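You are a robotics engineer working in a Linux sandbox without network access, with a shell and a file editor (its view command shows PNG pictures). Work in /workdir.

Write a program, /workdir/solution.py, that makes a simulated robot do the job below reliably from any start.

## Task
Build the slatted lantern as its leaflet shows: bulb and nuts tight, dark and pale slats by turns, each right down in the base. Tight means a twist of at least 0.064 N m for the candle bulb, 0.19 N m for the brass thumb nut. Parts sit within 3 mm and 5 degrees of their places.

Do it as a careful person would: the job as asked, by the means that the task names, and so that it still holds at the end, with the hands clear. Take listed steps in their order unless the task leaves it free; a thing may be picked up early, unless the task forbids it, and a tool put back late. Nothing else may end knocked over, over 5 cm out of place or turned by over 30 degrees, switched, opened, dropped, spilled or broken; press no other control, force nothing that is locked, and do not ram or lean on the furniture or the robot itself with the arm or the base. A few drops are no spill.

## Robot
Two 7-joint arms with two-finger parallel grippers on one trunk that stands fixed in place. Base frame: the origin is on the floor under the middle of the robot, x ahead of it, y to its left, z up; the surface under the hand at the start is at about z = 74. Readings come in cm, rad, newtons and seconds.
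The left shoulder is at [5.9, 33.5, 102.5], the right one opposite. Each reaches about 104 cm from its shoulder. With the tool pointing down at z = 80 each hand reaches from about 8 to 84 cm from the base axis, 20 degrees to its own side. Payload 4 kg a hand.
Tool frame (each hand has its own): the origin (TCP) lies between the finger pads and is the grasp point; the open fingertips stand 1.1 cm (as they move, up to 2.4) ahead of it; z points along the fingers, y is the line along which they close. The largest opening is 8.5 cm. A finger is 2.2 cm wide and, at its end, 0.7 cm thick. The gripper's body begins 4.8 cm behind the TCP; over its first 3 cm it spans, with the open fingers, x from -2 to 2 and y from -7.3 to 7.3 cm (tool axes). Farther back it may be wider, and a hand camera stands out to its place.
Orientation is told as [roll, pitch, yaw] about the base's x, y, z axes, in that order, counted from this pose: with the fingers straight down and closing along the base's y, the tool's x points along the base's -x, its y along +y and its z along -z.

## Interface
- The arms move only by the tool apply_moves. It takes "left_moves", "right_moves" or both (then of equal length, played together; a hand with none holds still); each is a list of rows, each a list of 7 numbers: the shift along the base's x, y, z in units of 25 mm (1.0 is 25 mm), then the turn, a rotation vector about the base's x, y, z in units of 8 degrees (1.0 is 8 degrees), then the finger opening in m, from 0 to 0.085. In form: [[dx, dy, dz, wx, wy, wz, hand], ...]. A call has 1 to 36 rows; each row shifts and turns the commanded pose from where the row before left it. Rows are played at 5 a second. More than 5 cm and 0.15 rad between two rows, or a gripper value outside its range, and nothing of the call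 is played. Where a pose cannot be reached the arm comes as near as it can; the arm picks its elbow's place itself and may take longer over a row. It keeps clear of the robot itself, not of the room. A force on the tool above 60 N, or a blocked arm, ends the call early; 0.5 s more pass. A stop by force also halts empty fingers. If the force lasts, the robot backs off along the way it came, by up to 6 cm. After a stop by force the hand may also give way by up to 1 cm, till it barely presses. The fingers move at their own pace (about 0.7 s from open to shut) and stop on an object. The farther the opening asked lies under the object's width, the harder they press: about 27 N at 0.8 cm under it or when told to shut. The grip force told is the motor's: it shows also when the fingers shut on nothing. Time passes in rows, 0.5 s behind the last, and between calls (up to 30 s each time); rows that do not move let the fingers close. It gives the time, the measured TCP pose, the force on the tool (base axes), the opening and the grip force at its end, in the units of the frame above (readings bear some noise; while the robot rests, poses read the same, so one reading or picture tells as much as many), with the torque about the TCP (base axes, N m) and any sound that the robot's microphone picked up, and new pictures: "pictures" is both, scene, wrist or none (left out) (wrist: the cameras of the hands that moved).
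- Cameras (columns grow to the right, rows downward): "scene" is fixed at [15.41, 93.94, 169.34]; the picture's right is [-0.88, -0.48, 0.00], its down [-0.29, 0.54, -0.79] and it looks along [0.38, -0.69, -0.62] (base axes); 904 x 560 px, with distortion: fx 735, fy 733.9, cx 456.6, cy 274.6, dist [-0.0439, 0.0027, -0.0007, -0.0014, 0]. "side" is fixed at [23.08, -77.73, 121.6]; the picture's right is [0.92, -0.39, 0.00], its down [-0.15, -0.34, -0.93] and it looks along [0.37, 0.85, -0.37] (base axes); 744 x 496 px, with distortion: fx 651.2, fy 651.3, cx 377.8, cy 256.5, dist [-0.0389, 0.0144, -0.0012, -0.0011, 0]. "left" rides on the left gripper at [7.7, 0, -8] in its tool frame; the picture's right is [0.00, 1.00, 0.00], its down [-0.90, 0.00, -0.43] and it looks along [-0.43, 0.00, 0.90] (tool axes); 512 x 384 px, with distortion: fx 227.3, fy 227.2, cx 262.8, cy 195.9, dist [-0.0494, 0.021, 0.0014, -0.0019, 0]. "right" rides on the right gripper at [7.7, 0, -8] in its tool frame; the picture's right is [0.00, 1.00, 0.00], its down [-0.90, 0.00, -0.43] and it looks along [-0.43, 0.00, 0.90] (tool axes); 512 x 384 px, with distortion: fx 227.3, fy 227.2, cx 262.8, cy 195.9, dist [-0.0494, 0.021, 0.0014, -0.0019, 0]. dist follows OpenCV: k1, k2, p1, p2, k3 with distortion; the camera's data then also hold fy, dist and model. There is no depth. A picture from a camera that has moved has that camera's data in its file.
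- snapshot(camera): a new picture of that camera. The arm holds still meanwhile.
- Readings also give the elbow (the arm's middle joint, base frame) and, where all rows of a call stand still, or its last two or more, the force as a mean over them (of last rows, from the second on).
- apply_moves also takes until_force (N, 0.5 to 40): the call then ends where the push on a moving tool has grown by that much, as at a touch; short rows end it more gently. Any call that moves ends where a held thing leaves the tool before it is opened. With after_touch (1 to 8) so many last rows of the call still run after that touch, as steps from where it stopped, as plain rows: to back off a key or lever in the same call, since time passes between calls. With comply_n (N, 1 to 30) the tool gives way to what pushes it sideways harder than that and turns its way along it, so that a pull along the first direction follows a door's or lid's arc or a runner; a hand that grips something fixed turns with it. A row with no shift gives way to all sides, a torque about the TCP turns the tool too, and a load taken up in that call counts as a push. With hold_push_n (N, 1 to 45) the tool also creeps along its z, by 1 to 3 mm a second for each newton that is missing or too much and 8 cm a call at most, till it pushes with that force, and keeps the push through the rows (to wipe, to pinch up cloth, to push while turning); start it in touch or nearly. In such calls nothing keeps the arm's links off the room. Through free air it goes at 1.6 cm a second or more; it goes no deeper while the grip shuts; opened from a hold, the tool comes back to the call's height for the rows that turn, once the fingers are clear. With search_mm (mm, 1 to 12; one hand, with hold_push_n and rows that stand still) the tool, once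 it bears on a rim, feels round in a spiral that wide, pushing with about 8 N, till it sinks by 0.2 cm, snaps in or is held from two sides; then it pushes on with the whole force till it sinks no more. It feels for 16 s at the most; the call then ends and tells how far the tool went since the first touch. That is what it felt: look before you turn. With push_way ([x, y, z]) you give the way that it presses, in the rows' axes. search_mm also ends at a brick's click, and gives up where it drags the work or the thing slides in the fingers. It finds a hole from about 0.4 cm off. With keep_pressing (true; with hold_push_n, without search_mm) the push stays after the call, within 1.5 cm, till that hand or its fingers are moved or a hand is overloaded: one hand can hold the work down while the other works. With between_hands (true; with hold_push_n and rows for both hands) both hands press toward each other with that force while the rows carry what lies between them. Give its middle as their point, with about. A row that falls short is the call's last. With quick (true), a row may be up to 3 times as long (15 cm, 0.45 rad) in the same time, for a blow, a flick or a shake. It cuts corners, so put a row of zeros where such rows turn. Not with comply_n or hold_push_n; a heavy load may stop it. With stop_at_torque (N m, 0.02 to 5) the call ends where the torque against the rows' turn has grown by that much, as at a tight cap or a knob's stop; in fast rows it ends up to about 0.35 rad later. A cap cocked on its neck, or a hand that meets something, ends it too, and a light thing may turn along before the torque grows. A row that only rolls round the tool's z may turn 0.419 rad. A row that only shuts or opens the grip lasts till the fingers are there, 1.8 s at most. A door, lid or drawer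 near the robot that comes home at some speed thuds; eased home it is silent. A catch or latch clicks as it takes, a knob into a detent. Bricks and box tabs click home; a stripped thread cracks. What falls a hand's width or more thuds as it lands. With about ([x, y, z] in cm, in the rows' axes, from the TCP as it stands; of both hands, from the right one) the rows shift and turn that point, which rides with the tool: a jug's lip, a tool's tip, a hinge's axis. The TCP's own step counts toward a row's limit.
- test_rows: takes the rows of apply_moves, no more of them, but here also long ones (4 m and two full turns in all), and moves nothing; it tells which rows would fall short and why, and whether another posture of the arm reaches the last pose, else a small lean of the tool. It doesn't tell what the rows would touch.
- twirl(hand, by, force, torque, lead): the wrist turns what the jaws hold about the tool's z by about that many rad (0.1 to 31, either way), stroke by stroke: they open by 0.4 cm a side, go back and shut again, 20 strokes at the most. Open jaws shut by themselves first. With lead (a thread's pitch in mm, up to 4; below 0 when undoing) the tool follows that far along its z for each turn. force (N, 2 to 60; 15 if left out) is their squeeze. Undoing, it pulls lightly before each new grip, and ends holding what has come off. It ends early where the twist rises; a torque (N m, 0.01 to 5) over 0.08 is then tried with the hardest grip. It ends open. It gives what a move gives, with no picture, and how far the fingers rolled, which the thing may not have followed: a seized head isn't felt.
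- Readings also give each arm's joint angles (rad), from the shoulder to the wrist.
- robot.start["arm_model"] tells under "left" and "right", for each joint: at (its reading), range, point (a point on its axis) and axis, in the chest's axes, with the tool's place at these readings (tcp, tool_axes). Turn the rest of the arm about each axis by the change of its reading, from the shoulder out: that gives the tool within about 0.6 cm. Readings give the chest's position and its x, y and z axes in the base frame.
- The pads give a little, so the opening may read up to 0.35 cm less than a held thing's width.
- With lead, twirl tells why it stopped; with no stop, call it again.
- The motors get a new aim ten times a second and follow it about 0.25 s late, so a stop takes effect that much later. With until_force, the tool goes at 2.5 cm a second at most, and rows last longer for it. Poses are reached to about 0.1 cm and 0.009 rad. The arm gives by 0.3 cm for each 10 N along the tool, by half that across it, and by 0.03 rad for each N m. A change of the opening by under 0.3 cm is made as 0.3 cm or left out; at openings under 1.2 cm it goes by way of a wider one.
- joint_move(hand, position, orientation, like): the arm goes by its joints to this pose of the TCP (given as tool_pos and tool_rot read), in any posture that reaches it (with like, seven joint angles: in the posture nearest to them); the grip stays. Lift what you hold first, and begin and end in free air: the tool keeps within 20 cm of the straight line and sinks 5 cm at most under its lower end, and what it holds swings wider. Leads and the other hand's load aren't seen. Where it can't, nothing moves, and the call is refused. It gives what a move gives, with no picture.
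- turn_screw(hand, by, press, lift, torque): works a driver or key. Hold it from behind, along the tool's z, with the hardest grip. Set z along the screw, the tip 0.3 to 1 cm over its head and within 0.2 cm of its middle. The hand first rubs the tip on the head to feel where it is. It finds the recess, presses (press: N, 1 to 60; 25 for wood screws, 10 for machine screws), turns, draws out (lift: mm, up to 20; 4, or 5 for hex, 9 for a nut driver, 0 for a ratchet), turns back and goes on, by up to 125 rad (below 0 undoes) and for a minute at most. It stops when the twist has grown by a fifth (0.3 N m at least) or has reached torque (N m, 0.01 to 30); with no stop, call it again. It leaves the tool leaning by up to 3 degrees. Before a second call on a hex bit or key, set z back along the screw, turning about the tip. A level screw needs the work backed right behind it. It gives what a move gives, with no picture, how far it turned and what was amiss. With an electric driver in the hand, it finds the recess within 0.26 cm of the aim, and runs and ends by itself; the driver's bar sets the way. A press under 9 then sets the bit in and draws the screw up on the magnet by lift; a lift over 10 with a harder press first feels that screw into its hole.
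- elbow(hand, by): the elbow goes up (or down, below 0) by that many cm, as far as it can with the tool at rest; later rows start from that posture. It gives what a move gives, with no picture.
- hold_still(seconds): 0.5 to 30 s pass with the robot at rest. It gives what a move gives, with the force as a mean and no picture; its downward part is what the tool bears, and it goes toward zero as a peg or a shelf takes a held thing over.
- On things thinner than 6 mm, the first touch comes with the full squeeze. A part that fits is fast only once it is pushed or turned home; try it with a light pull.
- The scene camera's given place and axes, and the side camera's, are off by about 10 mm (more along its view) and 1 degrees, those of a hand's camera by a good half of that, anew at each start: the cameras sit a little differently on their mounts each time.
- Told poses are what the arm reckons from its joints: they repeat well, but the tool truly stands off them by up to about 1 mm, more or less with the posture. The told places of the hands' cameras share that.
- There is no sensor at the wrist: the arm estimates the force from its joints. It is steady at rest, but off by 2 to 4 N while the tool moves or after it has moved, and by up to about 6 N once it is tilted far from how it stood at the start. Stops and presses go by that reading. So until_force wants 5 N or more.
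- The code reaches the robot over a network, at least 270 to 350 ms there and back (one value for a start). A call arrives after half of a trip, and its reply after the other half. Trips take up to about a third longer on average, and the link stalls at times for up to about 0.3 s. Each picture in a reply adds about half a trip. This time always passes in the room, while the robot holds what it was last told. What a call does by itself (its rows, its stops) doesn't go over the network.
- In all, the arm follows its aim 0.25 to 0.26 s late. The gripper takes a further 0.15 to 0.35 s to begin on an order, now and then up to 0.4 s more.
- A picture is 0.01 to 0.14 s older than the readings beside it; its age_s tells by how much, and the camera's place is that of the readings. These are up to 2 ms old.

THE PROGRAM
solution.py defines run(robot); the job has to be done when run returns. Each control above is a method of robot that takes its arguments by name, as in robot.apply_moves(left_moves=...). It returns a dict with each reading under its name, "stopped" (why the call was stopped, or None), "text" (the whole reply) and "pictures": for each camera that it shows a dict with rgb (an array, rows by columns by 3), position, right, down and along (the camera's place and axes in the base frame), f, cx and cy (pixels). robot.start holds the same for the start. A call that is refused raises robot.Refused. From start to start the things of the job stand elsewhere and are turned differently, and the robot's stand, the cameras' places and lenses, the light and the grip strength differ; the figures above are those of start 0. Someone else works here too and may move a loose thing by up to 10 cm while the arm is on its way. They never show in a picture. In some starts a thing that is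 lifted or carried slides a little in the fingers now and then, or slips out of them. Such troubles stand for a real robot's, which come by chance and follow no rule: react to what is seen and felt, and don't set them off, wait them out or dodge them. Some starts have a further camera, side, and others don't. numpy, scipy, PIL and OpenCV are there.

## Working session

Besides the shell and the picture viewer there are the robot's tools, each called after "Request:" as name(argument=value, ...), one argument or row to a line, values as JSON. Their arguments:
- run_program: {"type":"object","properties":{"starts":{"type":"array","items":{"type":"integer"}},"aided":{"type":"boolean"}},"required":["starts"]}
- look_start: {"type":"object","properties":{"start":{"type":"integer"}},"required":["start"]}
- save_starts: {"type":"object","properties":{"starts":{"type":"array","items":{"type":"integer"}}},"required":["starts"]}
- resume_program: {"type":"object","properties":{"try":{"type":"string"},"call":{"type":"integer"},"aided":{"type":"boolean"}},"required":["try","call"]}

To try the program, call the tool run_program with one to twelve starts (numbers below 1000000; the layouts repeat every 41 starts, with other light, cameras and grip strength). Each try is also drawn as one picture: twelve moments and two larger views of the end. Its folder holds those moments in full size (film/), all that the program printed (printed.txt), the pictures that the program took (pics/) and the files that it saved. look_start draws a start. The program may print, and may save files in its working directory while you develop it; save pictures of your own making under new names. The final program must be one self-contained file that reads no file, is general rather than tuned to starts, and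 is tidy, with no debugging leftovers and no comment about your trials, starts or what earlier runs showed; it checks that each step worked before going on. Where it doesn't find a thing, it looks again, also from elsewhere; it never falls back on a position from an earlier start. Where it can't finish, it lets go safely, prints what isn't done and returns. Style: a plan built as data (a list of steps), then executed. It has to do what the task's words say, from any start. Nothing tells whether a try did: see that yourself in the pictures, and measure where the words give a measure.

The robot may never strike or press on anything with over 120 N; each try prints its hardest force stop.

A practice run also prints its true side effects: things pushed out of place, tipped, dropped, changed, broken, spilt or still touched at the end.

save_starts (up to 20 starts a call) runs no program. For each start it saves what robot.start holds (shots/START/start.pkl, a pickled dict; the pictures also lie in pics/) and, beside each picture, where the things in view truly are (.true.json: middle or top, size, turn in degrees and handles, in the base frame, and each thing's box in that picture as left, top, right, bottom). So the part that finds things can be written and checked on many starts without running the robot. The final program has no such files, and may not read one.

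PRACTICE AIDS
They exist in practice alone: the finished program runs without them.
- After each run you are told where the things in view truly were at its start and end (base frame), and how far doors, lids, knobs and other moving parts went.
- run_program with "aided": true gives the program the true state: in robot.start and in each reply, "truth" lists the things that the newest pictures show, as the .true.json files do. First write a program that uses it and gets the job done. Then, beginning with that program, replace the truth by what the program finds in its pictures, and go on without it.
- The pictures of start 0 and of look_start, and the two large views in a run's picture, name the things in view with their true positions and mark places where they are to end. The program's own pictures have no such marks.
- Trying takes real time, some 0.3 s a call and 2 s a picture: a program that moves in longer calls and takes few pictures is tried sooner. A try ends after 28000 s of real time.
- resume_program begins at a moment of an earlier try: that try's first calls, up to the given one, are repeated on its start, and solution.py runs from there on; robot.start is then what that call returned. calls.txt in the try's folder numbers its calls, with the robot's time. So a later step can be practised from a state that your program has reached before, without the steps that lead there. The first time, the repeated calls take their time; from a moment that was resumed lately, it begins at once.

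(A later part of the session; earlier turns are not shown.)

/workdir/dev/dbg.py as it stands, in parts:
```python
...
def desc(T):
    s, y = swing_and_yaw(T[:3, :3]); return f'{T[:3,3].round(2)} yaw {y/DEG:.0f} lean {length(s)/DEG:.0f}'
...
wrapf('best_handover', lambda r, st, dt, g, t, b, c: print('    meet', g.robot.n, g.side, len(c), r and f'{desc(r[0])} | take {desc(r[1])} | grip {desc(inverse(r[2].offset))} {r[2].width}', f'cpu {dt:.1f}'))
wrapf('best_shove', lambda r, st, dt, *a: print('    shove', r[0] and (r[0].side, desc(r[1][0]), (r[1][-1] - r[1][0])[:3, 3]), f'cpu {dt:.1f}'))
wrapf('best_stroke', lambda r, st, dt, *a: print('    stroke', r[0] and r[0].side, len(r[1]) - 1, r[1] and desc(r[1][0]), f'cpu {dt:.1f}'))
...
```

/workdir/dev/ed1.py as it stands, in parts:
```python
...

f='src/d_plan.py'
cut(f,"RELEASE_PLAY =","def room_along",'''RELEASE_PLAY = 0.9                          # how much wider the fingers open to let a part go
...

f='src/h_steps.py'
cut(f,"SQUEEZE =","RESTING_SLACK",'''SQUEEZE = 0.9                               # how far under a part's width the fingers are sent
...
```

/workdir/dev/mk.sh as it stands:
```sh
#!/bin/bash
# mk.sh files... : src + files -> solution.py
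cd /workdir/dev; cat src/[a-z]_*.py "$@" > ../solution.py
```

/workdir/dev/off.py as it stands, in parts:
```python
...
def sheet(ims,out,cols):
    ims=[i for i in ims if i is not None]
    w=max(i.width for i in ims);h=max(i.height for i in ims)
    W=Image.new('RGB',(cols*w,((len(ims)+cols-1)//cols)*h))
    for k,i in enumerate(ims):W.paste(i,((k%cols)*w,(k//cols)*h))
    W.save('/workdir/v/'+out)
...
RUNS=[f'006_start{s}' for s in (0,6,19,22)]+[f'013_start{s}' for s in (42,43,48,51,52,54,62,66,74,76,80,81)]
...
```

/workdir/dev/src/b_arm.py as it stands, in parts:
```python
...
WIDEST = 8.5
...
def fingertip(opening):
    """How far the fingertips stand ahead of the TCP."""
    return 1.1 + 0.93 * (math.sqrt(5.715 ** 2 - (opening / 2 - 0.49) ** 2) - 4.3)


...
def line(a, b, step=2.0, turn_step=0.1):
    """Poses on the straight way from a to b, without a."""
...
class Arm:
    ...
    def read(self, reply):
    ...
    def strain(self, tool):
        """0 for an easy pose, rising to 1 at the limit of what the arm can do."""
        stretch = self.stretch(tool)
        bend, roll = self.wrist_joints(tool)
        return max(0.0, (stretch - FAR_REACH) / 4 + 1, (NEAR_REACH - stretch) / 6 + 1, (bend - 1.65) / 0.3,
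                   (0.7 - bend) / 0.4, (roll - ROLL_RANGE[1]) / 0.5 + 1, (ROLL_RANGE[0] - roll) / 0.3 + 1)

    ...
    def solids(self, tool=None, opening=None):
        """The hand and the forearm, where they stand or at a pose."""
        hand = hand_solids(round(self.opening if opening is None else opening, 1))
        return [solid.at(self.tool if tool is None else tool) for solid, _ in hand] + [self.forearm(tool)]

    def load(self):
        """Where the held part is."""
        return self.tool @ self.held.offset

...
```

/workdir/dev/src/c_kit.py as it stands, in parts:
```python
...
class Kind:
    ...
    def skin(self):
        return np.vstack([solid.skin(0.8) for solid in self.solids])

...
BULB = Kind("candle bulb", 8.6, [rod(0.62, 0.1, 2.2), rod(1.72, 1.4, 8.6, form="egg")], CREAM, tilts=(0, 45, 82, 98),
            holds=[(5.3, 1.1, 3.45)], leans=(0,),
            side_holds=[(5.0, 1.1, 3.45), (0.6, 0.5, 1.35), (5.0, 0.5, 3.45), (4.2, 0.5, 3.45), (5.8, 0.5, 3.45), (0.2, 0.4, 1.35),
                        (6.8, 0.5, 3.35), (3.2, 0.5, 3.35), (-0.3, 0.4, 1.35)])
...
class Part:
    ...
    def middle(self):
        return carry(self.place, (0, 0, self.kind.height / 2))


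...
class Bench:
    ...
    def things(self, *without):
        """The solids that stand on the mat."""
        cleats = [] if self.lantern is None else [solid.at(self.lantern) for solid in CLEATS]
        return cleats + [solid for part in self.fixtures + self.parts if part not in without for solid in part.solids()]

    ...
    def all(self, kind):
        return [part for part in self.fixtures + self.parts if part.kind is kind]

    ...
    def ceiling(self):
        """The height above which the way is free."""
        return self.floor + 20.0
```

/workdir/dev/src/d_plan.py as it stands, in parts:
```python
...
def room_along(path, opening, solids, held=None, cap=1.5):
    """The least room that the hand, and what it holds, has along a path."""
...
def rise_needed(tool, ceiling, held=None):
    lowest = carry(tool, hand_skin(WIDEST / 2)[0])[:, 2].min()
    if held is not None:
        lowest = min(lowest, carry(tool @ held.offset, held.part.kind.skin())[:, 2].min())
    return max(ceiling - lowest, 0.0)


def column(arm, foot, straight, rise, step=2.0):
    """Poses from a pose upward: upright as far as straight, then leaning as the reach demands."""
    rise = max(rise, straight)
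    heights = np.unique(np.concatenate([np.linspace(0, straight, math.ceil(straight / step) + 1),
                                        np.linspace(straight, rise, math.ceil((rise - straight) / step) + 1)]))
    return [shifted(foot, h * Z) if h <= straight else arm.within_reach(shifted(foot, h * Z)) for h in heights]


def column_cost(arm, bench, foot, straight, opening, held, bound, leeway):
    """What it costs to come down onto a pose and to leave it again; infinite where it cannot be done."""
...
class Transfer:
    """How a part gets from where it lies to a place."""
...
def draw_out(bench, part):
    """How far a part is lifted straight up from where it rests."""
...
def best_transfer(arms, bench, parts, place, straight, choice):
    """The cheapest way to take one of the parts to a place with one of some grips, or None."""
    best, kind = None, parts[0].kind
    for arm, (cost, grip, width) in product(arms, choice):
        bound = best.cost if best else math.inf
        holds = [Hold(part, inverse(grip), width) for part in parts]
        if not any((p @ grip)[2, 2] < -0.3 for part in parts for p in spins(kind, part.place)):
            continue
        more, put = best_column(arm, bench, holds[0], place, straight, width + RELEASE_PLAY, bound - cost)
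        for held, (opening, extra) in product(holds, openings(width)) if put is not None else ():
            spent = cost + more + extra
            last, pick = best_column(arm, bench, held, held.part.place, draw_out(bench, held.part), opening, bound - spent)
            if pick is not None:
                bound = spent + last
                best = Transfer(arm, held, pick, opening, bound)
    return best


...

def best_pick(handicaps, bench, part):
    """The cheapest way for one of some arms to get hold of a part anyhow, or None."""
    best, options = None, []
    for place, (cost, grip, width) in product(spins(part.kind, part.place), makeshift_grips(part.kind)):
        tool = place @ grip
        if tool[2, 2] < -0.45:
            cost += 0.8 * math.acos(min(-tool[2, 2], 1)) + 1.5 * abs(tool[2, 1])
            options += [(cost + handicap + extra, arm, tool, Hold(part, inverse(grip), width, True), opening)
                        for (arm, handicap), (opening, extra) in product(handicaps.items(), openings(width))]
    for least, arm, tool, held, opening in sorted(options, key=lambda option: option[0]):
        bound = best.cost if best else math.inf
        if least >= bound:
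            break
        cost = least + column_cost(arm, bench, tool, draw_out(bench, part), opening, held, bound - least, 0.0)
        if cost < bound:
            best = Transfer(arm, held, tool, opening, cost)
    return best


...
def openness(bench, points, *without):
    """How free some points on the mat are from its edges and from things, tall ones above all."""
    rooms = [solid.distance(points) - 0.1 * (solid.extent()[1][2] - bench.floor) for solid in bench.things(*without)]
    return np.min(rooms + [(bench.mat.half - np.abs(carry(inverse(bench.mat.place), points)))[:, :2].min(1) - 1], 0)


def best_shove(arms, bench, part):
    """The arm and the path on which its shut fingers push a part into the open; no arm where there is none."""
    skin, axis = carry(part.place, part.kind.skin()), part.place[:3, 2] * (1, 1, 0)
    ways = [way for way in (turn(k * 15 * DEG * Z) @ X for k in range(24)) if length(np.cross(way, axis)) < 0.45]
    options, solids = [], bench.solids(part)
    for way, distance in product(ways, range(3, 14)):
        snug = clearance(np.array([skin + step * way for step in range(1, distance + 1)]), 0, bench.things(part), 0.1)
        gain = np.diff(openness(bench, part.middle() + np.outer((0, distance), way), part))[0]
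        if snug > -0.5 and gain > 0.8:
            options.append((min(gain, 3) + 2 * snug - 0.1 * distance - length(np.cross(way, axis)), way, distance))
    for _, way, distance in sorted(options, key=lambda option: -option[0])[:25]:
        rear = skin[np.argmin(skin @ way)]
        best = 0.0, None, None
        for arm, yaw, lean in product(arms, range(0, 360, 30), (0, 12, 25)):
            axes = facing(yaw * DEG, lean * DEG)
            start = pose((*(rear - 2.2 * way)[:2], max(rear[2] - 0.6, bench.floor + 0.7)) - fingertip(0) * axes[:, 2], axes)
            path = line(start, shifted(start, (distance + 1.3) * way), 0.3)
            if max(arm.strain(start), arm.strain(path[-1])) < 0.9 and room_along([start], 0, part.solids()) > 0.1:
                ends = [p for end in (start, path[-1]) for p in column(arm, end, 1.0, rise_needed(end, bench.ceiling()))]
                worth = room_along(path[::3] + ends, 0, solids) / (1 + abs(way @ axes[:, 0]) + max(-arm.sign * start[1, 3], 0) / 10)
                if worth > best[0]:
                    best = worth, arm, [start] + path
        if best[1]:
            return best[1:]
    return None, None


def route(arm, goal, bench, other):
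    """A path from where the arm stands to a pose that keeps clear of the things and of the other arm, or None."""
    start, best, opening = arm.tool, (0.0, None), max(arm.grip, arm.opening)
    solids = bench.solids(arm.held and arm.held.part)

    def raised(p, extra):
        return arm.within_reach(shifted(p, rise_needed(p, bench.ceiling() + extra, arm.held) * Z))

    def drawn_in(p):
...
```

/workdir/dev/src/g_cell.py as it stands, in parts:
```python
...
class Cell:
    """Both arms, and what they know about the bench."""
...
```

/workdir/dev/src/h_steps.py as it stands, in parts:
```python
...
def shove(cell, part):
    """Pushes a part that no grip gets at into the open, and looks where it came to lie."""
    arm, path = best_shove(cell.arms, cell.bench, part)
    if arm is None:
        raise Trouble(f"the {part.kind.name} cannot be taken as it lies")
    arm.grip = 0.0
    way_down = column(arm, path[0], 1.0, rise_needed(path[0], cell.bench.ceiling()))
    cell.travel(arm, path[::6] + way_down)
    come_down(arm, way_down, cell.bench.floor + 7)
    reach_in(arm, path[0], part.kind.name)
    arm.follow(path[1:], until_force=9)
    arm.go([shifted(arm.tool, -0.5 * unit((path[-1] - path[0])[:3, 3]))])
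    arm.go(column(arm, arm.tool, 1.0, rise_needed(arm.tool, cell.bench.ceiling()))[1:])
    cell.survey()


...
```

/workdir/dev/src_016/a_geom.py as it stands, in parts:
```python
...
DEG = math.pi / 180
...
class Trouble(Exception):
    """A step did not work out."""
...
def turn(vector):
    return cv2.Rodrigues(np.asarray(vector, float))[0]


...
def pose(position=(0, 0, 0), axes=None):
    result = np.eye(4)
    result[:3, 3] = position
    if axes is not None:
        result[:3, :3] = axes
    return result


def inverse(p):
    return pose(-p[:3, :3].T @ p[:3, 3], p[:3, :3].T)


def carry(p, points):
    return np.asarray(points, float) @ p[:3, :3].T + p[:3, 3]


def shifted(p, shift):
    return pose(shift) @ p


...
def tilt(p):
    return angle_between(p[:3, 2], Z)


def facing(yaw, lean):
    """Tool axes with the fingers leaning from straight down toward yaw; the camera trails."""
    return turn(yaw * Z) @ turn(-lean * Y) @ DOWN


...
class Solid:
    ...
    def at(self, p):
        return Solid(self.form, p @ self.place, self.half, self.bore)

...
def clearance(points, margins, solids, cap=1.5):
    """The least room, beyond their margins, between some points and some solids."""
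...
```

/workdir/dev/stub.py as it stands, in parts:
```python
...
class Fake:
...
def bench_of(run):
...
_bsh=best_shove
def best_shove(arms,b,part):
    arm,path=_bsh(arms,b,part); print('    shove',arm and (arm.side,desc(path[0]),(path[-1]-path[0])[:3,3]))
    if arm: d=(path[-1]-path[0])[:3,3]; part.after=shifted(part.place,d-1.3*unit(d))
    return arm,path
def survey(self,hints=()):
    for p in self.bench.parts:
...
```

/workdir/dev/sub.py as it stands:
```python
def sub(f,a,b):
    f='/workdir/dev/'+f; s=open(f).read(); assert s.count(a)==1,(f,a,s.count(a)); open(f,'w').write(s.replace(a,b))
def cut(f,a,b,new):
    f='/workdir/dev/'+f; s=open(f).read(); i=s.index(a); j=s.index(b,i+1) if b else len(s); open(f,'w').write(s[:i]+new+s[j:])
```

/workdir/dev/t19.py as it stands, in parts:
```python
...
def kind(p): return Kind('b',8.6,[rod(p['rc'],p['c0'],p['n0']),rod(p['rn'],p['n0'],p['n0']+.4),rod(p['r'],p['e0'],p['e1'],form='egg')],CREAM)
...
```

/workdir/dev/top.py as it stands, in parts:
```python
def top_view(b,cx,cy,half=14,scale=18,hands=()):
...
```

```bash
cd /workdir/dev; export OMP_NUM_THREADS=1; cat top.py; cat > t31.py <<'E'
exec(open('stub.py').read().split("if __name__")[0])
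for run in RUNS:
    b=bench_of(run); p=b.all(BULB)[0]
    if tilt(p.place)>0.3:
        L=b.lantern[:3,3]
        print(run,'mid',p.middle()-(0,L[1]-1,0),'axis',p.place[:3,2],'tilt %.0f'%(tilt(p.place)/DEG))
E
python t31.py; python - <<'E'
import json,glob
for s in range(40):
    th={}
    for f in glob.glob(f'/workdir/shots/{s}/pics/*.true.json'):
        for t in json.load(open(f))['things']: th[t['name']]=t
    b=th.get('candle bulb'); 
    base=[t for n,t in th.items() if 'base' in n]
    fr=[t for n,t in th.items() if 'frame' in n]
    dy=fr[0]['centre'][1]-33 if fr else None
    if b and b.get('tilt',0)>10: print(s,round(dy),[b['centre'][0],round(b['centre'][1]-dy,1),b['centre'][2]],b.get('yaw'),b.get('tilt'))
    if s==0: print(th.keys(), b)
E
```

```text
def top_view(b,cx,cy,half=14,scale=18,hands=()):
    im=Image.new('RGB',(2*half*scale,)*2,(150,170,185)); d=ImageDraw.Draw(im)
    S=[(s,(200,170,120)) for s in b.surroundings[2:]+b.things(*b.parts)]+[(s,(230,200,40) if p.kind.colour is BRASS else (240,240,230) if p.kind in(BULB,SHADE) else (90,60,40)) for p in b.parts for s in p.solids()]
    S+=[(s.at(T),(40,40,200)) for T,op in hands for s,_ in hand_solids(op)[:12]]
    for s,c in sorted(S,key=lambda x:x[0].extent()[1][2]):
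        P=s.skin(0.3)[:,:2]; px=np.c_[(cy-P[:,1]+half)*scale,(cx-P[:,0]+half)*scale].astype(np.float32)
        d.polygon([tuple(p) for p in cv2.convexHull(px)[:,0]],fill=None if c[2]==200 else c,outline=(0,0,0) if c[2]!=200 else c)
    y=(cx-b.mat.extent()[0][0]+half)*scale; d.line([0,y,im.width,y],fill=(255,0,0))
    return im
006_start0 mid [ 61.25 -17.32  76.98] axis [ 0.99 -0.07 -0.13] tilt 98
006_start19 mid [59.7  -8.18 78.46] axis [-0.03  0.73  0.69] tilt 47
006_start22 mid [ 52.38 -11.45  76.93] axis [-0.99  0.02  0.1 ] tilt 84
013_start42 mid [ 64.48 -17.23  77.09] axis [ 0.95  0.29 -0.13] tilt 97
013_start43 mid [ 65.6  -15.77  77.06] axis [-0.75 -0.65 -0.15] tilt 99
013_start48 mid [59.22 -9.38 77.04] axis [-0.99 -0.06 -0.12] tilt 97
013_start74 mid [ 60.88 -17.25  76.94] axis [-0.98 -0.11 -0.13] tilt 97
013_start76 mid [ 60.72 -17.4   77.06] axis [-0.99  0.05 -0.13] tilt 98
013_start80 mid [ 58.75 -17.04  77.01] axis [-0.97  0.24 -0.1 ] tilt 96
013_start81 mid [ 65.67 -14.29  77.2 ] axis [ 0.32  0.93 -0.15] tilt 99
0 0 [61.2, -17.3, 77.0] -4.0 98
dict_keys(['brass collar', 'opal shade', 'top frame', 'corner sleeve', 'dark slat', 'pale slat', 'candle bulb']) {'name': 'candle bulb', 'centre': [61.2, -17.3, 77.0], 'size': [3.5, 3.5, 8.6], 'yaw': -4.0, 'tilt': 98, 'foot_top_z': [74.6, 79.3], 'box': [6, 197, 42, 237]}
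1 0 [64.4, -17.2, 77.0] 17.0 98
2 5 [65.7, -15.8, 77.0] 173.0 98
3 0 [66.2, -14.3, 77.0] -62.0 98
7 0 [59.2, -9.4, 77.0] -176.0 98
8 0 [65.5, -14.3, 77.0] 95.0 98
14 0 [65.4, -14.2, 77.0] 88.0 98
19 0 [59.7, -8.1, 78.4] 12.0 47
22 10 [52.4, -11.4, 76.9] 89.0 83
24 5 [55.8, -14.2, 77.0] 166.0 98
26 5 [66.5, -15.0, 77.0] 42.0 98
29 5 [64.3, -17.1, 77.0] 6.0 98
31 5 [65.4, -16.9, 77.0] -6.0 98
33 -10 [60.7, -17.2, 77.0] 144.0 98
34 0 [65.4, -14.2, 77.0] 67.0 98
35 10 [60.7, -17.4, 77.0] 178.0 98
39 -10 [58.8, -17.0, 77.0] 119.0 98
```

```bash
cd /workdir/dev; export OMP_NUM_THREADS=1; cat > t32.py <<'E'
exec(open('stub.py').read().split("if __name__")[0]); exec(open('top.py').read())
ims=[]
for s in (76,80,81,19,0,43):
    run=[r for r in RUNS if r.endswith(f'start{s}')][0]
    r=Fake(pickle.load(open(f'/workdir/shots/{s%41%40}/start.pkl','rb'))); cell=Cell(r); b=bench_of(run); p=b.all(BULB)[0]
    t=time.time(); tr=best_pick({a:0 for a in cell.arms},b,p); print(s,tr and (tr.arm.side,desc(tr.pick),desc(inverse(tr.held.offset)),tr.cost),time.time()-t)
    ims.append(top_view(b,62,b.lantern[1,3]-15,12,16,[(tr.pick,round(tr.opening,1))] if tr else []))
    if not tr:
        for d in [(1,0),(2,0),(3,0),(4,0),(6,0),(8,0),(10,0),(-1,0),(-2,0),(-3,0),(-5,0),(-7,0),(-9,0),(0,1),(0,2),(0,-1)]:
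            was=p.place; p.place=shifted(was,(*d,0)); c=clearance(carry(p.place,BULB.skin()),0,b.things(p),1)
            if c>-0.4:
                t=time.time(); tr=best_pick({a:0 for a in cell.arms},b,p); print('   ',d,'%.2f'%c,tr and (tr.arm.side,desc(inverse(tr.held.offset)),round(tr.cost,2)),'%.1f'%(time.time()-t))
            p.place=was
sheet(ims,'tops.png',3)
E
python t32.py
```

```text
76 None 3.137068271636963
    (1, 0) 0.10 None 2.9
    (2, 0) -0.05 None 2.9
    (3, 0) -0.10 None 2.9
    (4, 0) -0.10 ('right', '[1.7 0.  1.2] yaw 0 lean 60', np.float64(3.04)) 2.5
    (6, 0) -0.10 ('left', '[1.9 0.  0.6] yaw 0 lean 90', np.float64(1.9)) 1.1
    (8, 0) 0.07 ('right', '[-1.9  0.   0.6] yaw 0 lean 90', np.float64(0.97)) 0.2
    (10, 0) 0.69 ('right', '[1.8 0.  1.1] yaw 0 lean 75', np.float64(0.91)) 0.1
    (-1, 0) 0.06 None 2.9
    (-2, 0) -0.07 None 3.1
    (-3, 0) -0.11 ('right', '[1.9 0.  0.6] yaw 0 lean 90', np.float64(2.24)) 1.6
    (-5, 0) -0.12 ('right', '[ 1.9  0.  -0.3] yaw 0 lean 105', np.float64(2.94)) 2.5
    (-7, 0) -0.07 ('right', '[1.8 0.  6.8] yaw 0 lean 90', np.float64(0.97)) 0.3
    (-9, 0) 0.39 ('right', '[1.2 0.  5. ] yaw 0 lean 90', np.float64(0.16)) 0.0
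    (0, -1) -0.33 None 3.0
80 None 2.959679126739502
    (1, 0) -0.17 None 3.0
    (2, 0) -0.36 None 3.0
    (8, 0) 0.07 ('right', '[2.  0.  0.2] yaw 0 lean 90', np.float64(1.67)) 0.9
    (10, 0) 0.57 ('right', '[-1.9  0.   0.6] yaw 0 lean 90', np.float64(1.05)) 0.3
    (-1, 0) 0.25 ('right', '[1.9 0.  0.6] yaw 0 lean 90', np.float64(2.25)) 1.4
    (-2, 0) 0.25 ('right', '[1.8 0.  0.1] yaw 0 lean 105', np.float64(2.54)) 1.7
    (-3, 0) 0.24 ('left', '[1.3 0.  8.1] yaw 0 lean 45', np.float64(4.3)) 2.7
    (-5, 0) 0.24 ('right', '[1.8 0.  5.8] yaw 0 lean 90', np.float64(0.72)) 0.1
    (-7, 0) 0.34 ('right', '[1.2 0.  5. ] yaw 0 lean 90', np.float64(0.32)) 0.0
    (-9, 0) 0.35 ('right', '[1.2 0.  5. ] yaw 0 lean 90', np.float64(0.15)) 0.0
    (0, 1) -0.37 ('right', '[1.8 0.  6.8] yaw 0 lean 90', np.float64(2.31)) 1.7
81 None 3.120591878890991
    (1, 0) 0.50 ('right', '[1.7 0.  6.3] yaw 0 lean 105', np.float64(1.68)) 0.7
    (2, 0) 0.50 ('right', '[1.8 0.  6.8] yaw 0 lean 90', np.float64(2.08)) 1.3
    (3, 0) 0.64 ('right', '[1.1 0.  4.7] yaw 0 lean 105', np.float64(1.43)) 0.5
    (4, 0) 1.00 ('right', '[1.7 0.  4.5] yaw 0 lean 105', np.float64(1.44)) 0.5
    (6, 0) 1.00 ('right', '[1.6 0.  4.1] yaw 0 lean 120', np.float64(1.43)) 0.6
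    (8, 0) 1.00 ('right', '[1.8 0.  0.1] yaw 0 lean 105', np.float64(0.42)) 0.1
    (10, 0) 1.00 ('right', '[1.  0.  4.4] yaw 0 lean 120', np.float64(0.44)) 0.1
    (-9, 0) 0.49 ('right', '[1.8 0.  3.2] yaw 0 lean 90', np.float64(2.76)) 2.6
    (0, 1) 0.47 ('right', '[1.7 0.  6.3] yaw 0 lean 105', np.float64(1.78)) 0.8
    (0, 2) 0.46 ('right', '[1.7 0.  5.3] yaw 0 lean 105', np.float64(1.49)) 0.5
19 ('right', '[59.4 -7.9 80.1] yaw -97 lean 18', '[1.  0.  5.6] yaw 0 lean 60', np.float64(1.1012029511136279)) 0.4146602153778076
0 ('right', '[ 57.4 -16.5  79.3] yaw -1 lean 16', '[-1.8  0.   0.1] yaw 0 lean 105', np.float64(2.544144537922234)) 2.218773365020752
43 ('right', '[68.1 -8.6 79.5] yaw -139 lean 9', '[-1.9  0.   0.6] yaw 0 lean 90', np.float64(0.7273763535711126)) 0.08242225646972656
```

View /workdir/v/tops.png

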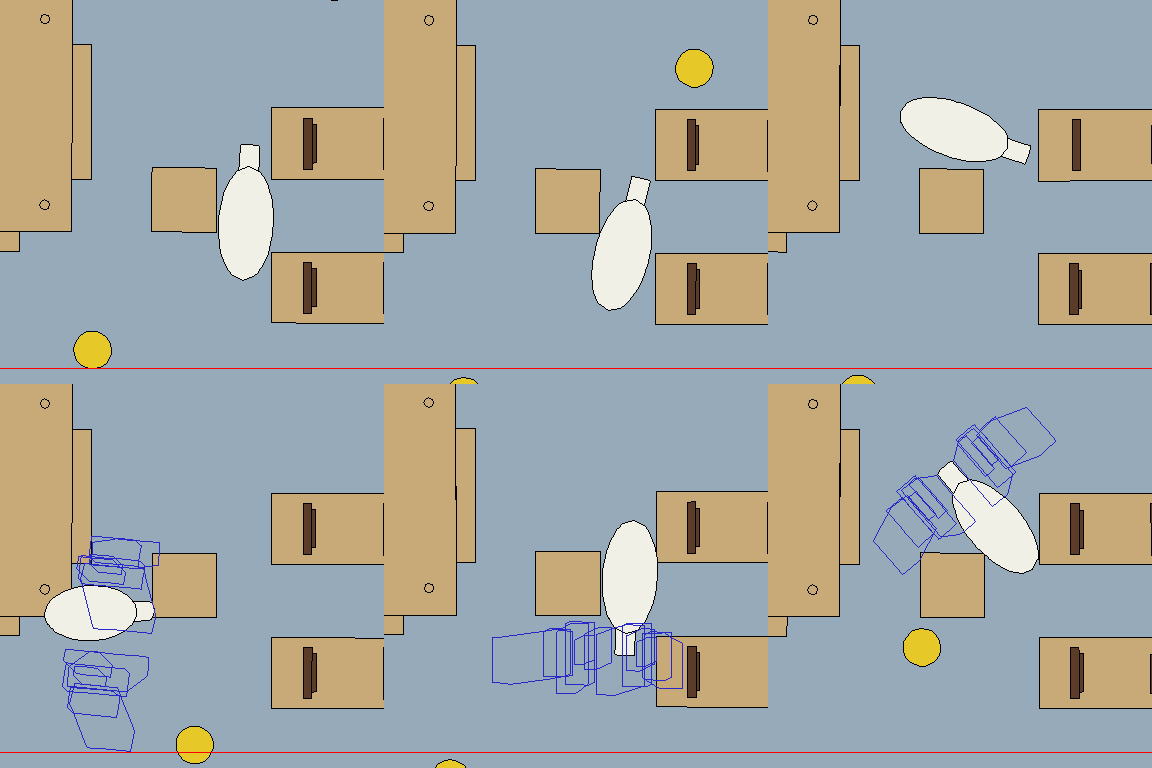

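```bash
cd /workdir/dev; export OMP_NUM_THREADS=1; cat > t33.py <<'E'
exec(open('stub.py').read().split("if __name__")[0]); exec(open('top.py').read())
for s in (76,80,81,0):
    run=[r for r in RUNS if r.endswith(f'start{s}')][0]
    r=Fake(pickle.load(open(f'/workdir/shots/{s%41%40}/start.pkl','rb'))); cell=Cell(r); bench=bench_of(run); part=bench.all(BULB)[0]; arms=cell.arms
    skin, axis = carry(part.place, part.kind.skin()), part.place[:3, 2] * (1, 1, 0)
    print(s)
    for k in range(24):
        way=turn(k*15*DEG*Z)@X
        out=[]
        for distance in (2,4,6,8,10):
            snug = clearance(np.array([skin + step * way for step in range(1, distance + 1)]), 0, bench.things(part), 0.1)
            gain = np.diff(openness(bench, part.middle() + np.outer((0, distance), way), part))[0]
            out.append((round(snug,2),round(gain,1)))
        if out[0][0]>-0.6:
          rear = skin[np.argmin(skin @ way)]; res=[]
          for op in (0,6.0,8.5):
            best=(-9,)
            for arm, yaw, lean,side in product(arms, range(0, 360, 30), (0, 12, 25),(0,) if op==0 else (-1,1)):
                axes = facing(yaw * DEG, lean * DEG)
                start = pose((*(rear - 2.2 * way)[:2], max(rear[2] - 0.6, bench.floor + 0.7)) - fingertip(op) * axes[:, 2]+side*(op/2+0.35)*axes[:,1], axes)
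                path = line(start, shifted(start, 8 * way), 1)
                if max(arm.strain(start), arm.strain(path[-1])) < 0.9 and room_along([start], op, part.solids()) > 0.1:
                    best=max(best,(round(room_along([start]+path,op,bench.solids(part)),2),arm.side,yaw,lean,side))
            res.append(best)
          print('  ',k*15,[(float(a),float(b)) for a,b in out],res)
E
python t33.py | sed 's/np.float64//g'
```

```text
76
   0 [(-0.05, -0.4), (-0.1, -0.4), (-0.1, -0.4), (-0.1, 0.2), (-0.1, 1.8)] [((-0.27), 'right', 330, 25, 0), ((0.11), 'right', 0, 25, 1), ((0.24), 'right', 330, 0, 1)]
   15 [(-0.38, -0.5), (-0.71, -0.5), (-0.71, 1.1), (-0.71, 1.8), (-0.71, 3.2)] [((-0.51), 'right', 330, 25, 0), ((-0.27), 'right', 0, 25, 1), ((-0.5), 'right', 330, 0, 1)]
   150 [(-0.3, -0.9), (-0.44, 0.3), (-0.44, 1.8), (-0.44, 0.1), (-0.44, -1.6)] [((-0.89), 'right', 330, 0, 0), ((-0.68), 'right', 330, 0, 1), ((-0.68), 'right', 330, 0, 1)]
   165 [(-0.06, -0.3), (-0.06, 0.6), (-0.06, 1.1), (-0.06, -0.7), (-0.06, -2.6)] [((-0.61), 'right', 330, 25, 0), ((-0.31), 'right', 330, 25, 1), ((-0.52), 'right', 330, 0, 1)]
   180 [(-0.07, -0.4), (-0.12, -0.4), (-0.12, -0.4), (-0.12, -1.0), (-0.12, -3.0)] [((-0.49), 'right', 270, 12, 0), ((-0.35), 'right', 180, 0, -1), ((0.25), 'right', 180, 0, -1)]
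   195 [(-0.59, -0.8), (-1.15, -1.5), (-1.41, -2.0), (-1.42, -1.2), (-1.42, -2.6)] [((-0.48), 'right', 300, 12, 0), ((-0.49), 'right', 330, 0, 1), ((0.15), 'right', 210, 0, -1)]
   345 [(-0.42, -0.9), (-1.14, -1.5), (-1.48, -2.0), (-1.59, -0.8), (-1.59, 1.1)] [((-0.26), 'right', 300, 25, 0), ((-0.51), 'right', 0, 12, 1), ((-0.03), 'right', 330, 12, 1)]
80
   0 [(-0.36, -0.1), (-0.48, -0.2), (-0.49, 0.1), (-0.49, 0.1), (-0.49, 0.7)] [((-0.44), 'right', 180, 12, 0), ((0.1), 'right', 0, 25, 1), ((-0.33), 'right', 180, 0, -1)]
   135 [(-0.23, 0.4), (-0.46, 1.8), (-0.46, 1.0), (-0.46, -0.4), (-0.46, -1.8)] [((-1.47), 'right', 330, 25, 0), ((-1.4), 'right', 300, 25, 1), ((-1.4), 'right', 300, 25, 1)]
   150 [(-0.02, 0.8), (-0.04, 1.8), (-0.04, 0.1), (-0.04, -1.7), (-0.04, -3.4)] [((-1.27), 'right', 270, 25, 0), ((-1.23), 'right', 180, 12, -1), ((-1.23), 'right', 180, 12, -1)]
   165 [(0.1, 0.7), (0.1, 1.2), (0.1, -0.5), (0.1, -2.5), (0.1, -4.4)] [((-0.72), 'right', 270, 25, 0), ((-0.61), 'right', 330, 25, 1), ((-0.61), 'right', 330, 25, 1)]
   180 [(0.1, 0.1), (0.1, 0.1), (0.1, -0.7), (0.1, -2.7), (0.1, -4.7)] [((-0.41), 'right', 330, 25, 0), ((-0.17), 'right', 0, 25, 1), ((0.27), 'right', 180, 0, -1)]
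   195 [(-0.27, -0.4), (-0.79, -0.9), (-1.07, -0.9), (-1.31, -2.5), (-1.31, -4.4)] [((-0.53), 'right', 330, 25, 0), ((-0.52), 'right', 210, 12, -1), ((-0.44), 'right', 180, 12, -1)]
   345 [(-0.17, 0.4), (-0.79, -0.9), (-1.3, -1.4), (-1.52, -1.9), (-1.52, -0.6)] [((0.09), 'right', 300, 12, 0), ((0.47), 'right', 210, 0, -1), ((0.46), 'right', 0, 12, 1)]
81
   0 [(0.1, 2.0), (0.1, 2.9), (0.1, 4.2), (0.1, 4.9), (0.1, 4.2)] [((-0.53), 'right', 330, 25, 0), ((-0.5), 'right', 180, 0, -1), ((0.02), 'right', 180, 0, -1)]
   15 [(0.1, 1.9), (0.1, 3.4), (0.1, 2.9), (0.1, 2.9), (0.1, 3.0)] [((-0.53), 'right', 330, 25, 0), ((-0.52), 'right', 210, 0, -1), ((-0.05), 'right', 0, 12, 1)]
   30 [(0.1, 1.7), (0.1, 2.5), (0.04, 1.5), (-0.25, 0.9), (-0.39, 0.5)] [((-0.56), 'right', 0, 25, 0), ((-0.51), 'right', 240, 12, -1), ((-0.33), 'right', 210, 0, -1)]
   45 [(0.1, 1.4), (-0.06, 1.7), (-0.48, 0.3), (-1.16, -1.0), (-1.16, -1.6)] [((-0.73), 'right', 330, 12, 0), ((-0.55), 'right', 210, 0, -1), ((-0.52), 'right', 210, 0, -1)]
   60 [(0.1, 1.0), (-0.39, 1.0), (-1.14, -0.6), (-1.16, -1.5), (-1.16, -2.9)] [((-1.03), 'right', 240, 0, 0), ((-0.77), 'right', 240, 12, 1), ((-0.78), 'right', 240, 0, 1)]
   75 [(0.1, 0.5), (-0.41, 0.7), (-1.16, -1.1), (-1.16, -2.2), (-1.16, -2.9)] [((-1.49), 'right', 180, 12, 0), ((-1.46), 'right', 210, 12, -1), ((-1.46), 'right', 210, 12, -1)]
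   90 [(0.1, -0.0), (-0.41, 0.3), (-1.16, -1.3), (-1.16, -2.5), (-1.17, -2.9)] [((-1.49), 'right', 120, 12, 0), ((-1.49), 'right', 90, 12, 1), ((-1.49), 'right', 90, 12, -1)]
   105 [(-0.06, -0.5), (-0.42, -0.6), (-1.16, -1.1), (-1.16, -2.2), (-1.16, -2.9)] [((-1.37), 'right', 270, 25, 0), ((-1.3), 'right', 240, 25, -1), ((-1.3), 'right', 240, 25, -1)]
   120 [(-0.42, -1.0), (-0.97, -1.5), (-1.14, -0.6), (-1.16, -1.4), (-1.16, -2.9)] [((-1.29), 'right', 270, 25, 0), ((-1.3), 'right', 270, 25, 1), ((-1.3), 'right', 270, 25, 1)]
   330 [(-0.5, 1.3), (-0.62, 1.0), (-0.62, 1.7), (-0.62, 3.2), (-0.62, 1.4)] [((-0.45), 'right', 150, 12, 0), ((-0.47), 'right', 120, 0, -1), ((-0.55), 'right', 330, 0, -1)]
   345 [(-0.02, 1.8), (-0.02, 2.0), (-0.02, 3.0), (-0.02, 3.8), (-0.02, 2.1)] [((-1.06), 'right', 300, 25, 0), ((-1.05), 'right', 300, 25, 1), ((-1.05), 'right', 300, 25, 1)]
0
   0 [(-0.08, -0.2), (-0.08, -0.2), (-0.08, -0.2), (-0.08, 0.7), (-0.08, 2.4)] [((-0.4), 'right', 300, 25, 0), ((-0.19), 'right', 0, 25, 1), ((0.28), 'right', 0, 25, 1)]
   15 [(-0.34, -0.5), (-0.34, -0.1), (-0.34, 1.3), (-0.34, 2.2), (-0.34, 3.7)] [((-0.51), 'right', 0, 25, 0), ((-0.2), 'right', 210, 12, -1), ((-0.32), 'right', 330, 0, 1)]
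   165 [(-0.32, -0.5), (-0.46, 0.5), (-0.46, 1.3), (-0.46, -0.1), (-0.46, -2.0)] [((-0.61), 'right', 330, 25, 0), ((-0.18), 'right', 330, 12, 1), ((-0.37), 'right', 30, 0, 1)]
   180 [(0.1, 0.0), (-0.02, -0.2), (-0.08, -0.2), (-0.08, -0.4), (-0.08, -2.4)] [((-0.48), 'right', 270, 12, 0), ((-0.34), 'right', 180, 12, -1), ((0.23), 'right', 180, 12, -1)]
   195 [(-0.15, -0.3), (-0.92, -1.3), (-1.6, -1.8), (-1.6, -1.6), (-1.6, -2.0)] [((-0.54), 'right', 330, 25, 0), ((-0.5), 'right', 240, 0, 1), ((-0.37), 'right', 0, 12, 1)]
   210 [(-0.23, -0.5), (-1.33, -2.2), (-1.54, -3.2), (-1.6, -2.7), (-1.6, -1.0)] [((-0.59), 'right', 270, 25, 0), ((-0.55), 'right', 180, 12, -1), ((-0.55), 'right', 120, 12, -1)]
   225 [(-0.54, -0.3), (-1.57, -1.7), (-1.6, -3.4), (-1.6, -3.4), (-1.62, -2.3)] [((-0.54), 'right', 330, 0, 0), ((-0.54), 'right', 150, 12, -1), ((-0.51), 'right', 150, 12, -1)]
```

```bash
cd /workdir/dev; export OMP_NUM_THREADS=1; cat sub.py; cat > ed3.py <<'E'
from sub import *
f='src/d_plan.py'
cut(f,'def best_shove(','def route(','''def best_poke(arms, bench, part, way, distance):
    """The arm, and the path, on which one finger of the open hand pushes a part along a way; or None."""
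    best, solids, middle = (0.0, None), bench.solids(part), part.middle()
    skin = carry(part.place, part.kind.skin())
    rear = middle + way * min((skin - middle)[np.abs((skin - middle) @ np.cross(Z, way)) < 1.1] @ way)
    for arm, yaw, lean, side, height in product(arms, range(0, 360, 30), (0, 12, 25), (-1, 1), (-0.5, 0.4)):
        axes = facing(yaw * DEG, lean * DEG)
        tip = np.array([*(rear - 1.9 * way)[:2], max(middle[2] + height, bench.floor + 0.3)])
        start = pose(tip + axes @ (0, side * (WIDEST / 2 + 0.35), -fingertip(WIDEST)), axes)
        end = shifted(start, (distance + 1.0) * way)
        if max(arm.strain(start), arm.strain(end)) < 0.9 and room_along([start], WIDEST, solids + part.solids(), cap=0.1) > 0.05:
            rises = [p for foot in (start, end) for p in column(arm, foot, 1.0, rise_needed(foot, bench.ceiling()))]
            worth = room_along(line(start, end, 1.0) + rises, WIDEST, solids) / (2 + height + max(-arm.sign * start[1, 3], 0) / 5)
            if worth > best[0] and room_along(line(start, end, 1.0), WIDEST, [s.at(pose(distance * way)) for s in part.solids()])> -1.2:
                best = worth, (arm, [start] + line(start, end, 0.3))
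    return best[1]


def best_shove(arms, bench, part):
    """The push that best gets a part to where it is easily taken, or None."""
    options, skin = [], carry(part.place, part.kind.skin())
    for angle in range(0, 360, 15):
        way, snug = turn(angle * DEG * Z) @ X, 0.1
        for distance in range(1, 12):
            snug = min(snug, clearance(skin + distance * way, 0, bench.things(part), 0.1))
            room = openness(bench, part.middle() + distance * way[None], part)[0]
            if snug > -0.25 and distance > 1 and room > 0:
                options.append((0.15 * distance - 2 * snug - 0.5 * min(room, 2), angle, way, distance))
    hopeless, place = set(), part.place
    for _, angle, way, distance in sorted(options, key=lambda option: option[0]):
        if angle not in hopeless:
            part.place = shifted(place, distance * way)
            easy = best_pick(dict.fromkeys(arms, 0), bench, part, 2.0)
            part.place = place
            poke = easy and best_poke(arms, bench, part, way, distance)
            if poke:
                return poke
            hopeless |= {angle} if easy else set()
    return None


''')
sub(f,'''def best_pick(handicaps, bench, part):''','''def best_pick(handicaps, bench, part, bound=math.inf):''')
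sub(f,'''        bound = best.cost if best else math.inf
        if least >= bound:
            break
        cost = least + column_cost(arm, bench, tool, draw_out(bench, part), opening, held, bound - least, 0.0)
        if cost < bound:
            best = Transfer(arm, held, tool, opening, cost)
''','''        if least >= bound:
            break
        cost = least + column_cost(arm, bench, tool, draw_out(bench, part), opening, held, bound - least, 0.0)
        if cost < bound:
            best, bound = Transfer(arm, held, tool, opening, cost), cost
''')
f='src/h_steps.py'
sub(f,'''    arm, path = best_shove(cell.arms, cell.bench, part)
    if arm is None:
        raise Trouble(f"the {part.kind.name} cannot be taken as it lies")
    arm.grip = 0.0
''','''    poke = best_shove(cell.arms, cell.bench, part)
    if poke is None:
        raise Trouble(f"the {part.kind.name} cannot be taken as it lies")
    arm, path = poke
    arm.grip = WIDEST
''')
sub('stub.py',"arm,path=_bsh(arms,b,part); print(","t=time.time(); arm,path=_bsh(arms,b,part) or (None,None); print('cpu',time.time()-t); print(")
sub('stub.py',"    return arm,path\ndef survey","    return arm and (arm,path)\ndef survey")
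sub('dbg.py',"print('    shove', r[0] and","print('    shove', r and")
E
python ed3.py; python stub.py 76 80 81 bulb
```

```text
def sub(f,a,b):
    f='/workdir/dev/'+f; s=open(f).read(); assert s.count(a)==1,(f,a,s.count(a)); open(f,'w').write(s.replace(a,b))
def cut(f,a,b,new):
    f='/workdir/dev/'+f; s=open(f).read(); i=s.index(a); j=s.index(b,i+1) if b else len(s); open(f,'w').write(s[:i]+new+s[j:])
===== 013_start76 [67.01 11.01 77.62]
  collar over the socket
    pick left [70.9 26.  77.5] yaw 0 lean 15 held [-0.3  0.   2.3] yaw 0 lean 15 open 7.46 cost 0.34
    put  [66.7 11.  79.7] yaw 0 lean 15 | watch [67.  -0.4 95.9] yaw 90 lean 20
      cpu 0.9 sim 33
  bulb into the socket
cpu 20.446500778198242
    shove ('right', '[56.9 -3.4 77.7] yaw -30 lean 0', array([7., 0., 0.]))
    pick right [70.2 -7.1 79.5] yaw -4 lean 17 held [2.  0.  0.2] yaw 0 lean 90 open 3.1500000000000004 cost 2.31
    meet right [ 50.   -4.1 104.1] yaw -90 lean 50 | take [ 50.    1.4 107.7] yaw -90 lean 40 | grip [0.  0.  6.5] yaw 0 lean 0 3.45
    handover True 1 cpu 0.3
    put  [67.  11.  85.8] yaw 15 lean 0 | watch [51.8 11.  95.6] yaw -0 lean 35
      cpu 26.2 sim 89
  screw the bulb tight
      cpu 0.0 sim 94
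TOTAL 216 43 23
===== 013_start80 [66.93 -8.89 77.6 ]
  collar over the socket
    pick left [75.7  7.3 77.5] yaw -30 lean 15 held [-0.3  0.   2.3] yaw 0 lean 15 open 7.46 cost 1.42
   !! reach right [ 50.5 -37.7 104.4] yaw 7 lean 1 55.4 -3.29
   !! reach right [ 51.8 -36.5 103.9] yaw 13 lean 2 56.2 -3.18
    put  [66.6 -8.9 79.6] yaw 0 lean 15 | watch [ 69.9 -19.9  95.9] yaw 105 lean 20
      cpu 1.2 sim 33
  bulb into the socket
cpu 11.620968580245972
    shove None
  TROUBLE the candle bulb cannot be taken as it lies
===== 013_start81 [66.96  0.89 77.8 ]
  collar over the socket
    pick left [51.6 31.8 77.7] yaw 30 lean 15 held [-0.3  0.   2.3] yaw 0 lean 15 open 7.46 cost 0.37
    put  [66.7  0.9 79.8] yaw -0 lean 15 | watch [ 70.9 -13.8  92.6] yaw 105 lean 35
      cpu 1.2 sim 39
  bulb into the socket
cpu 3.986499547958374
    shove ('right', '[ 59.6 -14.1  78.7] yaw -150 lean 0', array([2.12, 2.12, 0.  ]))
    pick right [ 67.6 -11.   78.6] yaw -109 lean 6 held [1.7 0.  6.3] yaw 0 lean 105 open 5.15 cost 1.36
    meet right [ 50.    0.7 108.6] yaw -90 lean 50 | take [ 50.    1.8 107.3] yaw 180 lean 55 | grip [0.  0.  6.5] yaw 0 lean 0 3.45
    handover True 1 cpu 0.2
    put  [67.   0.9 86. ] yaw 15 lean 0 | watch [51.8  0.9 95.8] yaw 0 lean 35
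      cpu 9.7 sim 77
  screw the bulb tight
      cpu 0.0 sim 94
TOTAL 210 43 23
```

```bash
cd /workdir/dev; export OMP_NUM_THREADS=1; cat > ed3.py <<'E'
from sub import *
f='src/d_plan.py'
cut(f,'def best_poke(','def best_shove(','''def best_poke(arms, bench, part, way, distance):
    """The arm, its opening and the path on which one of its fingers pushes a part along a way; or None."""
    best, solids, middle = (0.0, None), bench.solids(part), part.middle()
    skin = carry(part.place, part.kind.skin()) - middle
    rear = middle + way * min(skin[np.abs(skin @ np.cross(Z, way)) < 1.1] @ way)
    for arm, opening, yaw, lean, side, height in product(arms, (6.2, WIDEST), range(0, 360, 30), (0, 15), (-1, 1), (-0.5, 0.4)):
        axes = facing(yaw * DEG, lean * DEG)
        tip = np.array([*(rear - 1.9 * way)[:2], max(middle[2] + height, bench.floor + 0.3)])
        start = pose(tip + axes @ (0, side * (opening / 2 + 0.35), -fingertip(opening)), axes)
        end = shifted(start, (distance + 1.0) * way)
        if max(arm.strain(start), arm.strain(end)) < 0.9 and room_along([start], opening, solids + part.solids(), cap=0.1) > 0.05:
            rises = [p for foot in (start, end) for p in column(arm, foot, 1.0, rise_needed(foot, bench.ceiling()))]
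            worth = room_along(line(start, end, 1.0) + rises, opening, solids) / (2 + height + max(-arm.sign * start[1, 3], 0) / 5)
            if worth > best[0]:
                best = worth, (arm, opening, [start] + line(start, end, 0.3))
    return best[1]


''')
f='src/h_steps.py'
sub(f,'''    arm, path = poke
    arm.grip = WIDEST
''','''    arm, arm.grip, path = poke
''')
sub('stub.py',"arm,path=_bsh(arms,b,part) or (None,None);","arm,op,path=_bsh(arms,b,part) or (None,None,None);")
sub('stub.py',"    return arm and (arm,path)\n","    return arm and (arm,op,path)\n")
sub('dbg.py',"(r[0].side, desc(r[1][0]), (r[1][-1] - r[1][0])[:3, 3])","(r[0].side, r[1], desc(r[2][0]), (r[2][-1] - r[2][0])[:3, 3])")
E
python ed3.py; python stub.py 76 80 81 bulb | grep -v '!! reach'
```

```text
===== 013_start76 [67.01 11.01 77.62]
  collar over the socket
    pick left [70.9 26.  77.5] yaw 0 lean 15 held [-0.3  0.   2.3] yaw 0 lean 15 open 7.46 cost 0.34
    put  [66.7 11.  79.7] yaw 0 lean 15 | watch [67.  -0.4 95.9] yaw 90 lean 20
      cpu 0.8 sim 33
  bulb into the socket
cpu 19.76576042175293
    shove ('right', '[56.9 -3.4 77.7] yaw -30 lean 0', array([7., 0., 0.]))
    pick right [70.2 -7.1 79.5] yaw -4 lean 17 held [2.  0.  0.2] yaw 0 lean 90 open 3.1500000000000004 cost 2.31
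    meet right [ 50.   -4.1 104.1] yaw -90 lean 50 | take [ 50.    1.4 107.7] yaw -90 lean 40 | grip [0.  0.  6.5] yaw 0 lean 0 3.45
    handover True 1 cpu 0.3
    put  [67.  11.  85.8] yaw 15 lean 0 | watch [51.8 11.  95.6] yaw -0 lean 35
      cpu 25.5 sim 89
  screw the bulb tight
      cpu 0.0 sim 94
TOTAL 216 43 23
===== 013_start80 [66.93 -8.89 77.6 ]
  collar over the socket
    pick left [75.7  7.3 77.5] yaw -30 lean 15 held [-0.3  0.   2.3] yaw 0 lean 15 open 7.46 cost 1.42
    put  [66.6 -8.9 79.6] yaw 0 lean 15 | watch [ 69.9 -19.9  95.9] yaw 105 lean 20
      cpu 1.2 sim 33
  bulb into the socket
cpu 8.79444146156311
    shove ('right', '[ 65.3 -23.5  78.3] yaw 180 lean 15', array([-5.,  0.,  0.]))
    pick right [ 52.5 -26.3  78.5] yaw -14 lean 6 held [1.8 0.  6.8] yaw 0 lean 90 open 5.15 cost 2.24
    handover False 0 cpu 0.0
    meet right [ 47.4   0.5 107.5] yaw -30 lean 30 | take [ 53.7  -1.  107.7] yaw 150 lean 30 | grip [-1.9  0.   0.6] yaw 0 lean 90 1.35
    handover True 26 cpu 2.9
    meet left [ 50.    3.8 104.4] yaw -90 lean 50 | take [ 50.   -1.4 107.7] yaw 90 lean 40 | grip [0.  0.  6.5] yaw 0 lean 0 3.45
    handover True 1 cpu 0.3
    put  [66.9 -8.9 85.8] yaw -15 lean 0 | watch [51.7 -8.9 95.6] yaw 0 lean 35
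      cpu 16.7 sim 116
  screw the bulb tight
      cpu 0.0 sim 94
TOTAL 243 53 28
===== 013_start81 [66.96  0.89 77.8 ]
  collar over the socket
    pick left [51.6 31.8 77.7] yaw 30 lean 15 held [-0.3  0.   2.3] yaw 0 lean 15 open 7.46 cost 0.37
    put  [66.7  0.9 79.8] yaw -0 lean 15 | watch [ 70.9 -13.8  92.6] yaw 105 lean 35
      cpu 1.2 sim 39
  bulb into the socket
cpu 4.047143936157227
    shove ('right', '[ 59.6 -14.1  78.7] yaw -150 lean 0', array([2.12, 2.12, 0.  ]))
    pick right [ 67.6 -11.   78.6] yaw -109 lean 6 held [1.7 0.  6.3] yaw 0 lean 105 open 5.15 cost 1.36
    meet right [ 50.    0.7 108.6] yaw -90 lean 50 | take [ 50.    1.8 107.3] yaw 180 lean 55 | grip [0.  0.  6.5] yaw 0 lean 0 3.45
    handover True 1 cpu 0.2
    put  [67.   0.9 86. ] yaw 15 lean 0 | watch [51.8  0.9 95.8] yaw 0 lean 35
      cpu 9.6 sim 77
  screw the bulb tight
      cpu 0.0 sim 94
TOTAL 210 43 23
```

```bash
cd /workdir/dev; echo "STOP_AT = 3" > x_stop.py; ./mk.sh x_stop.py dbg.py; python -c "import ast;ast.parse(open('../solution.py').read())"
```

```text
(no output)
```

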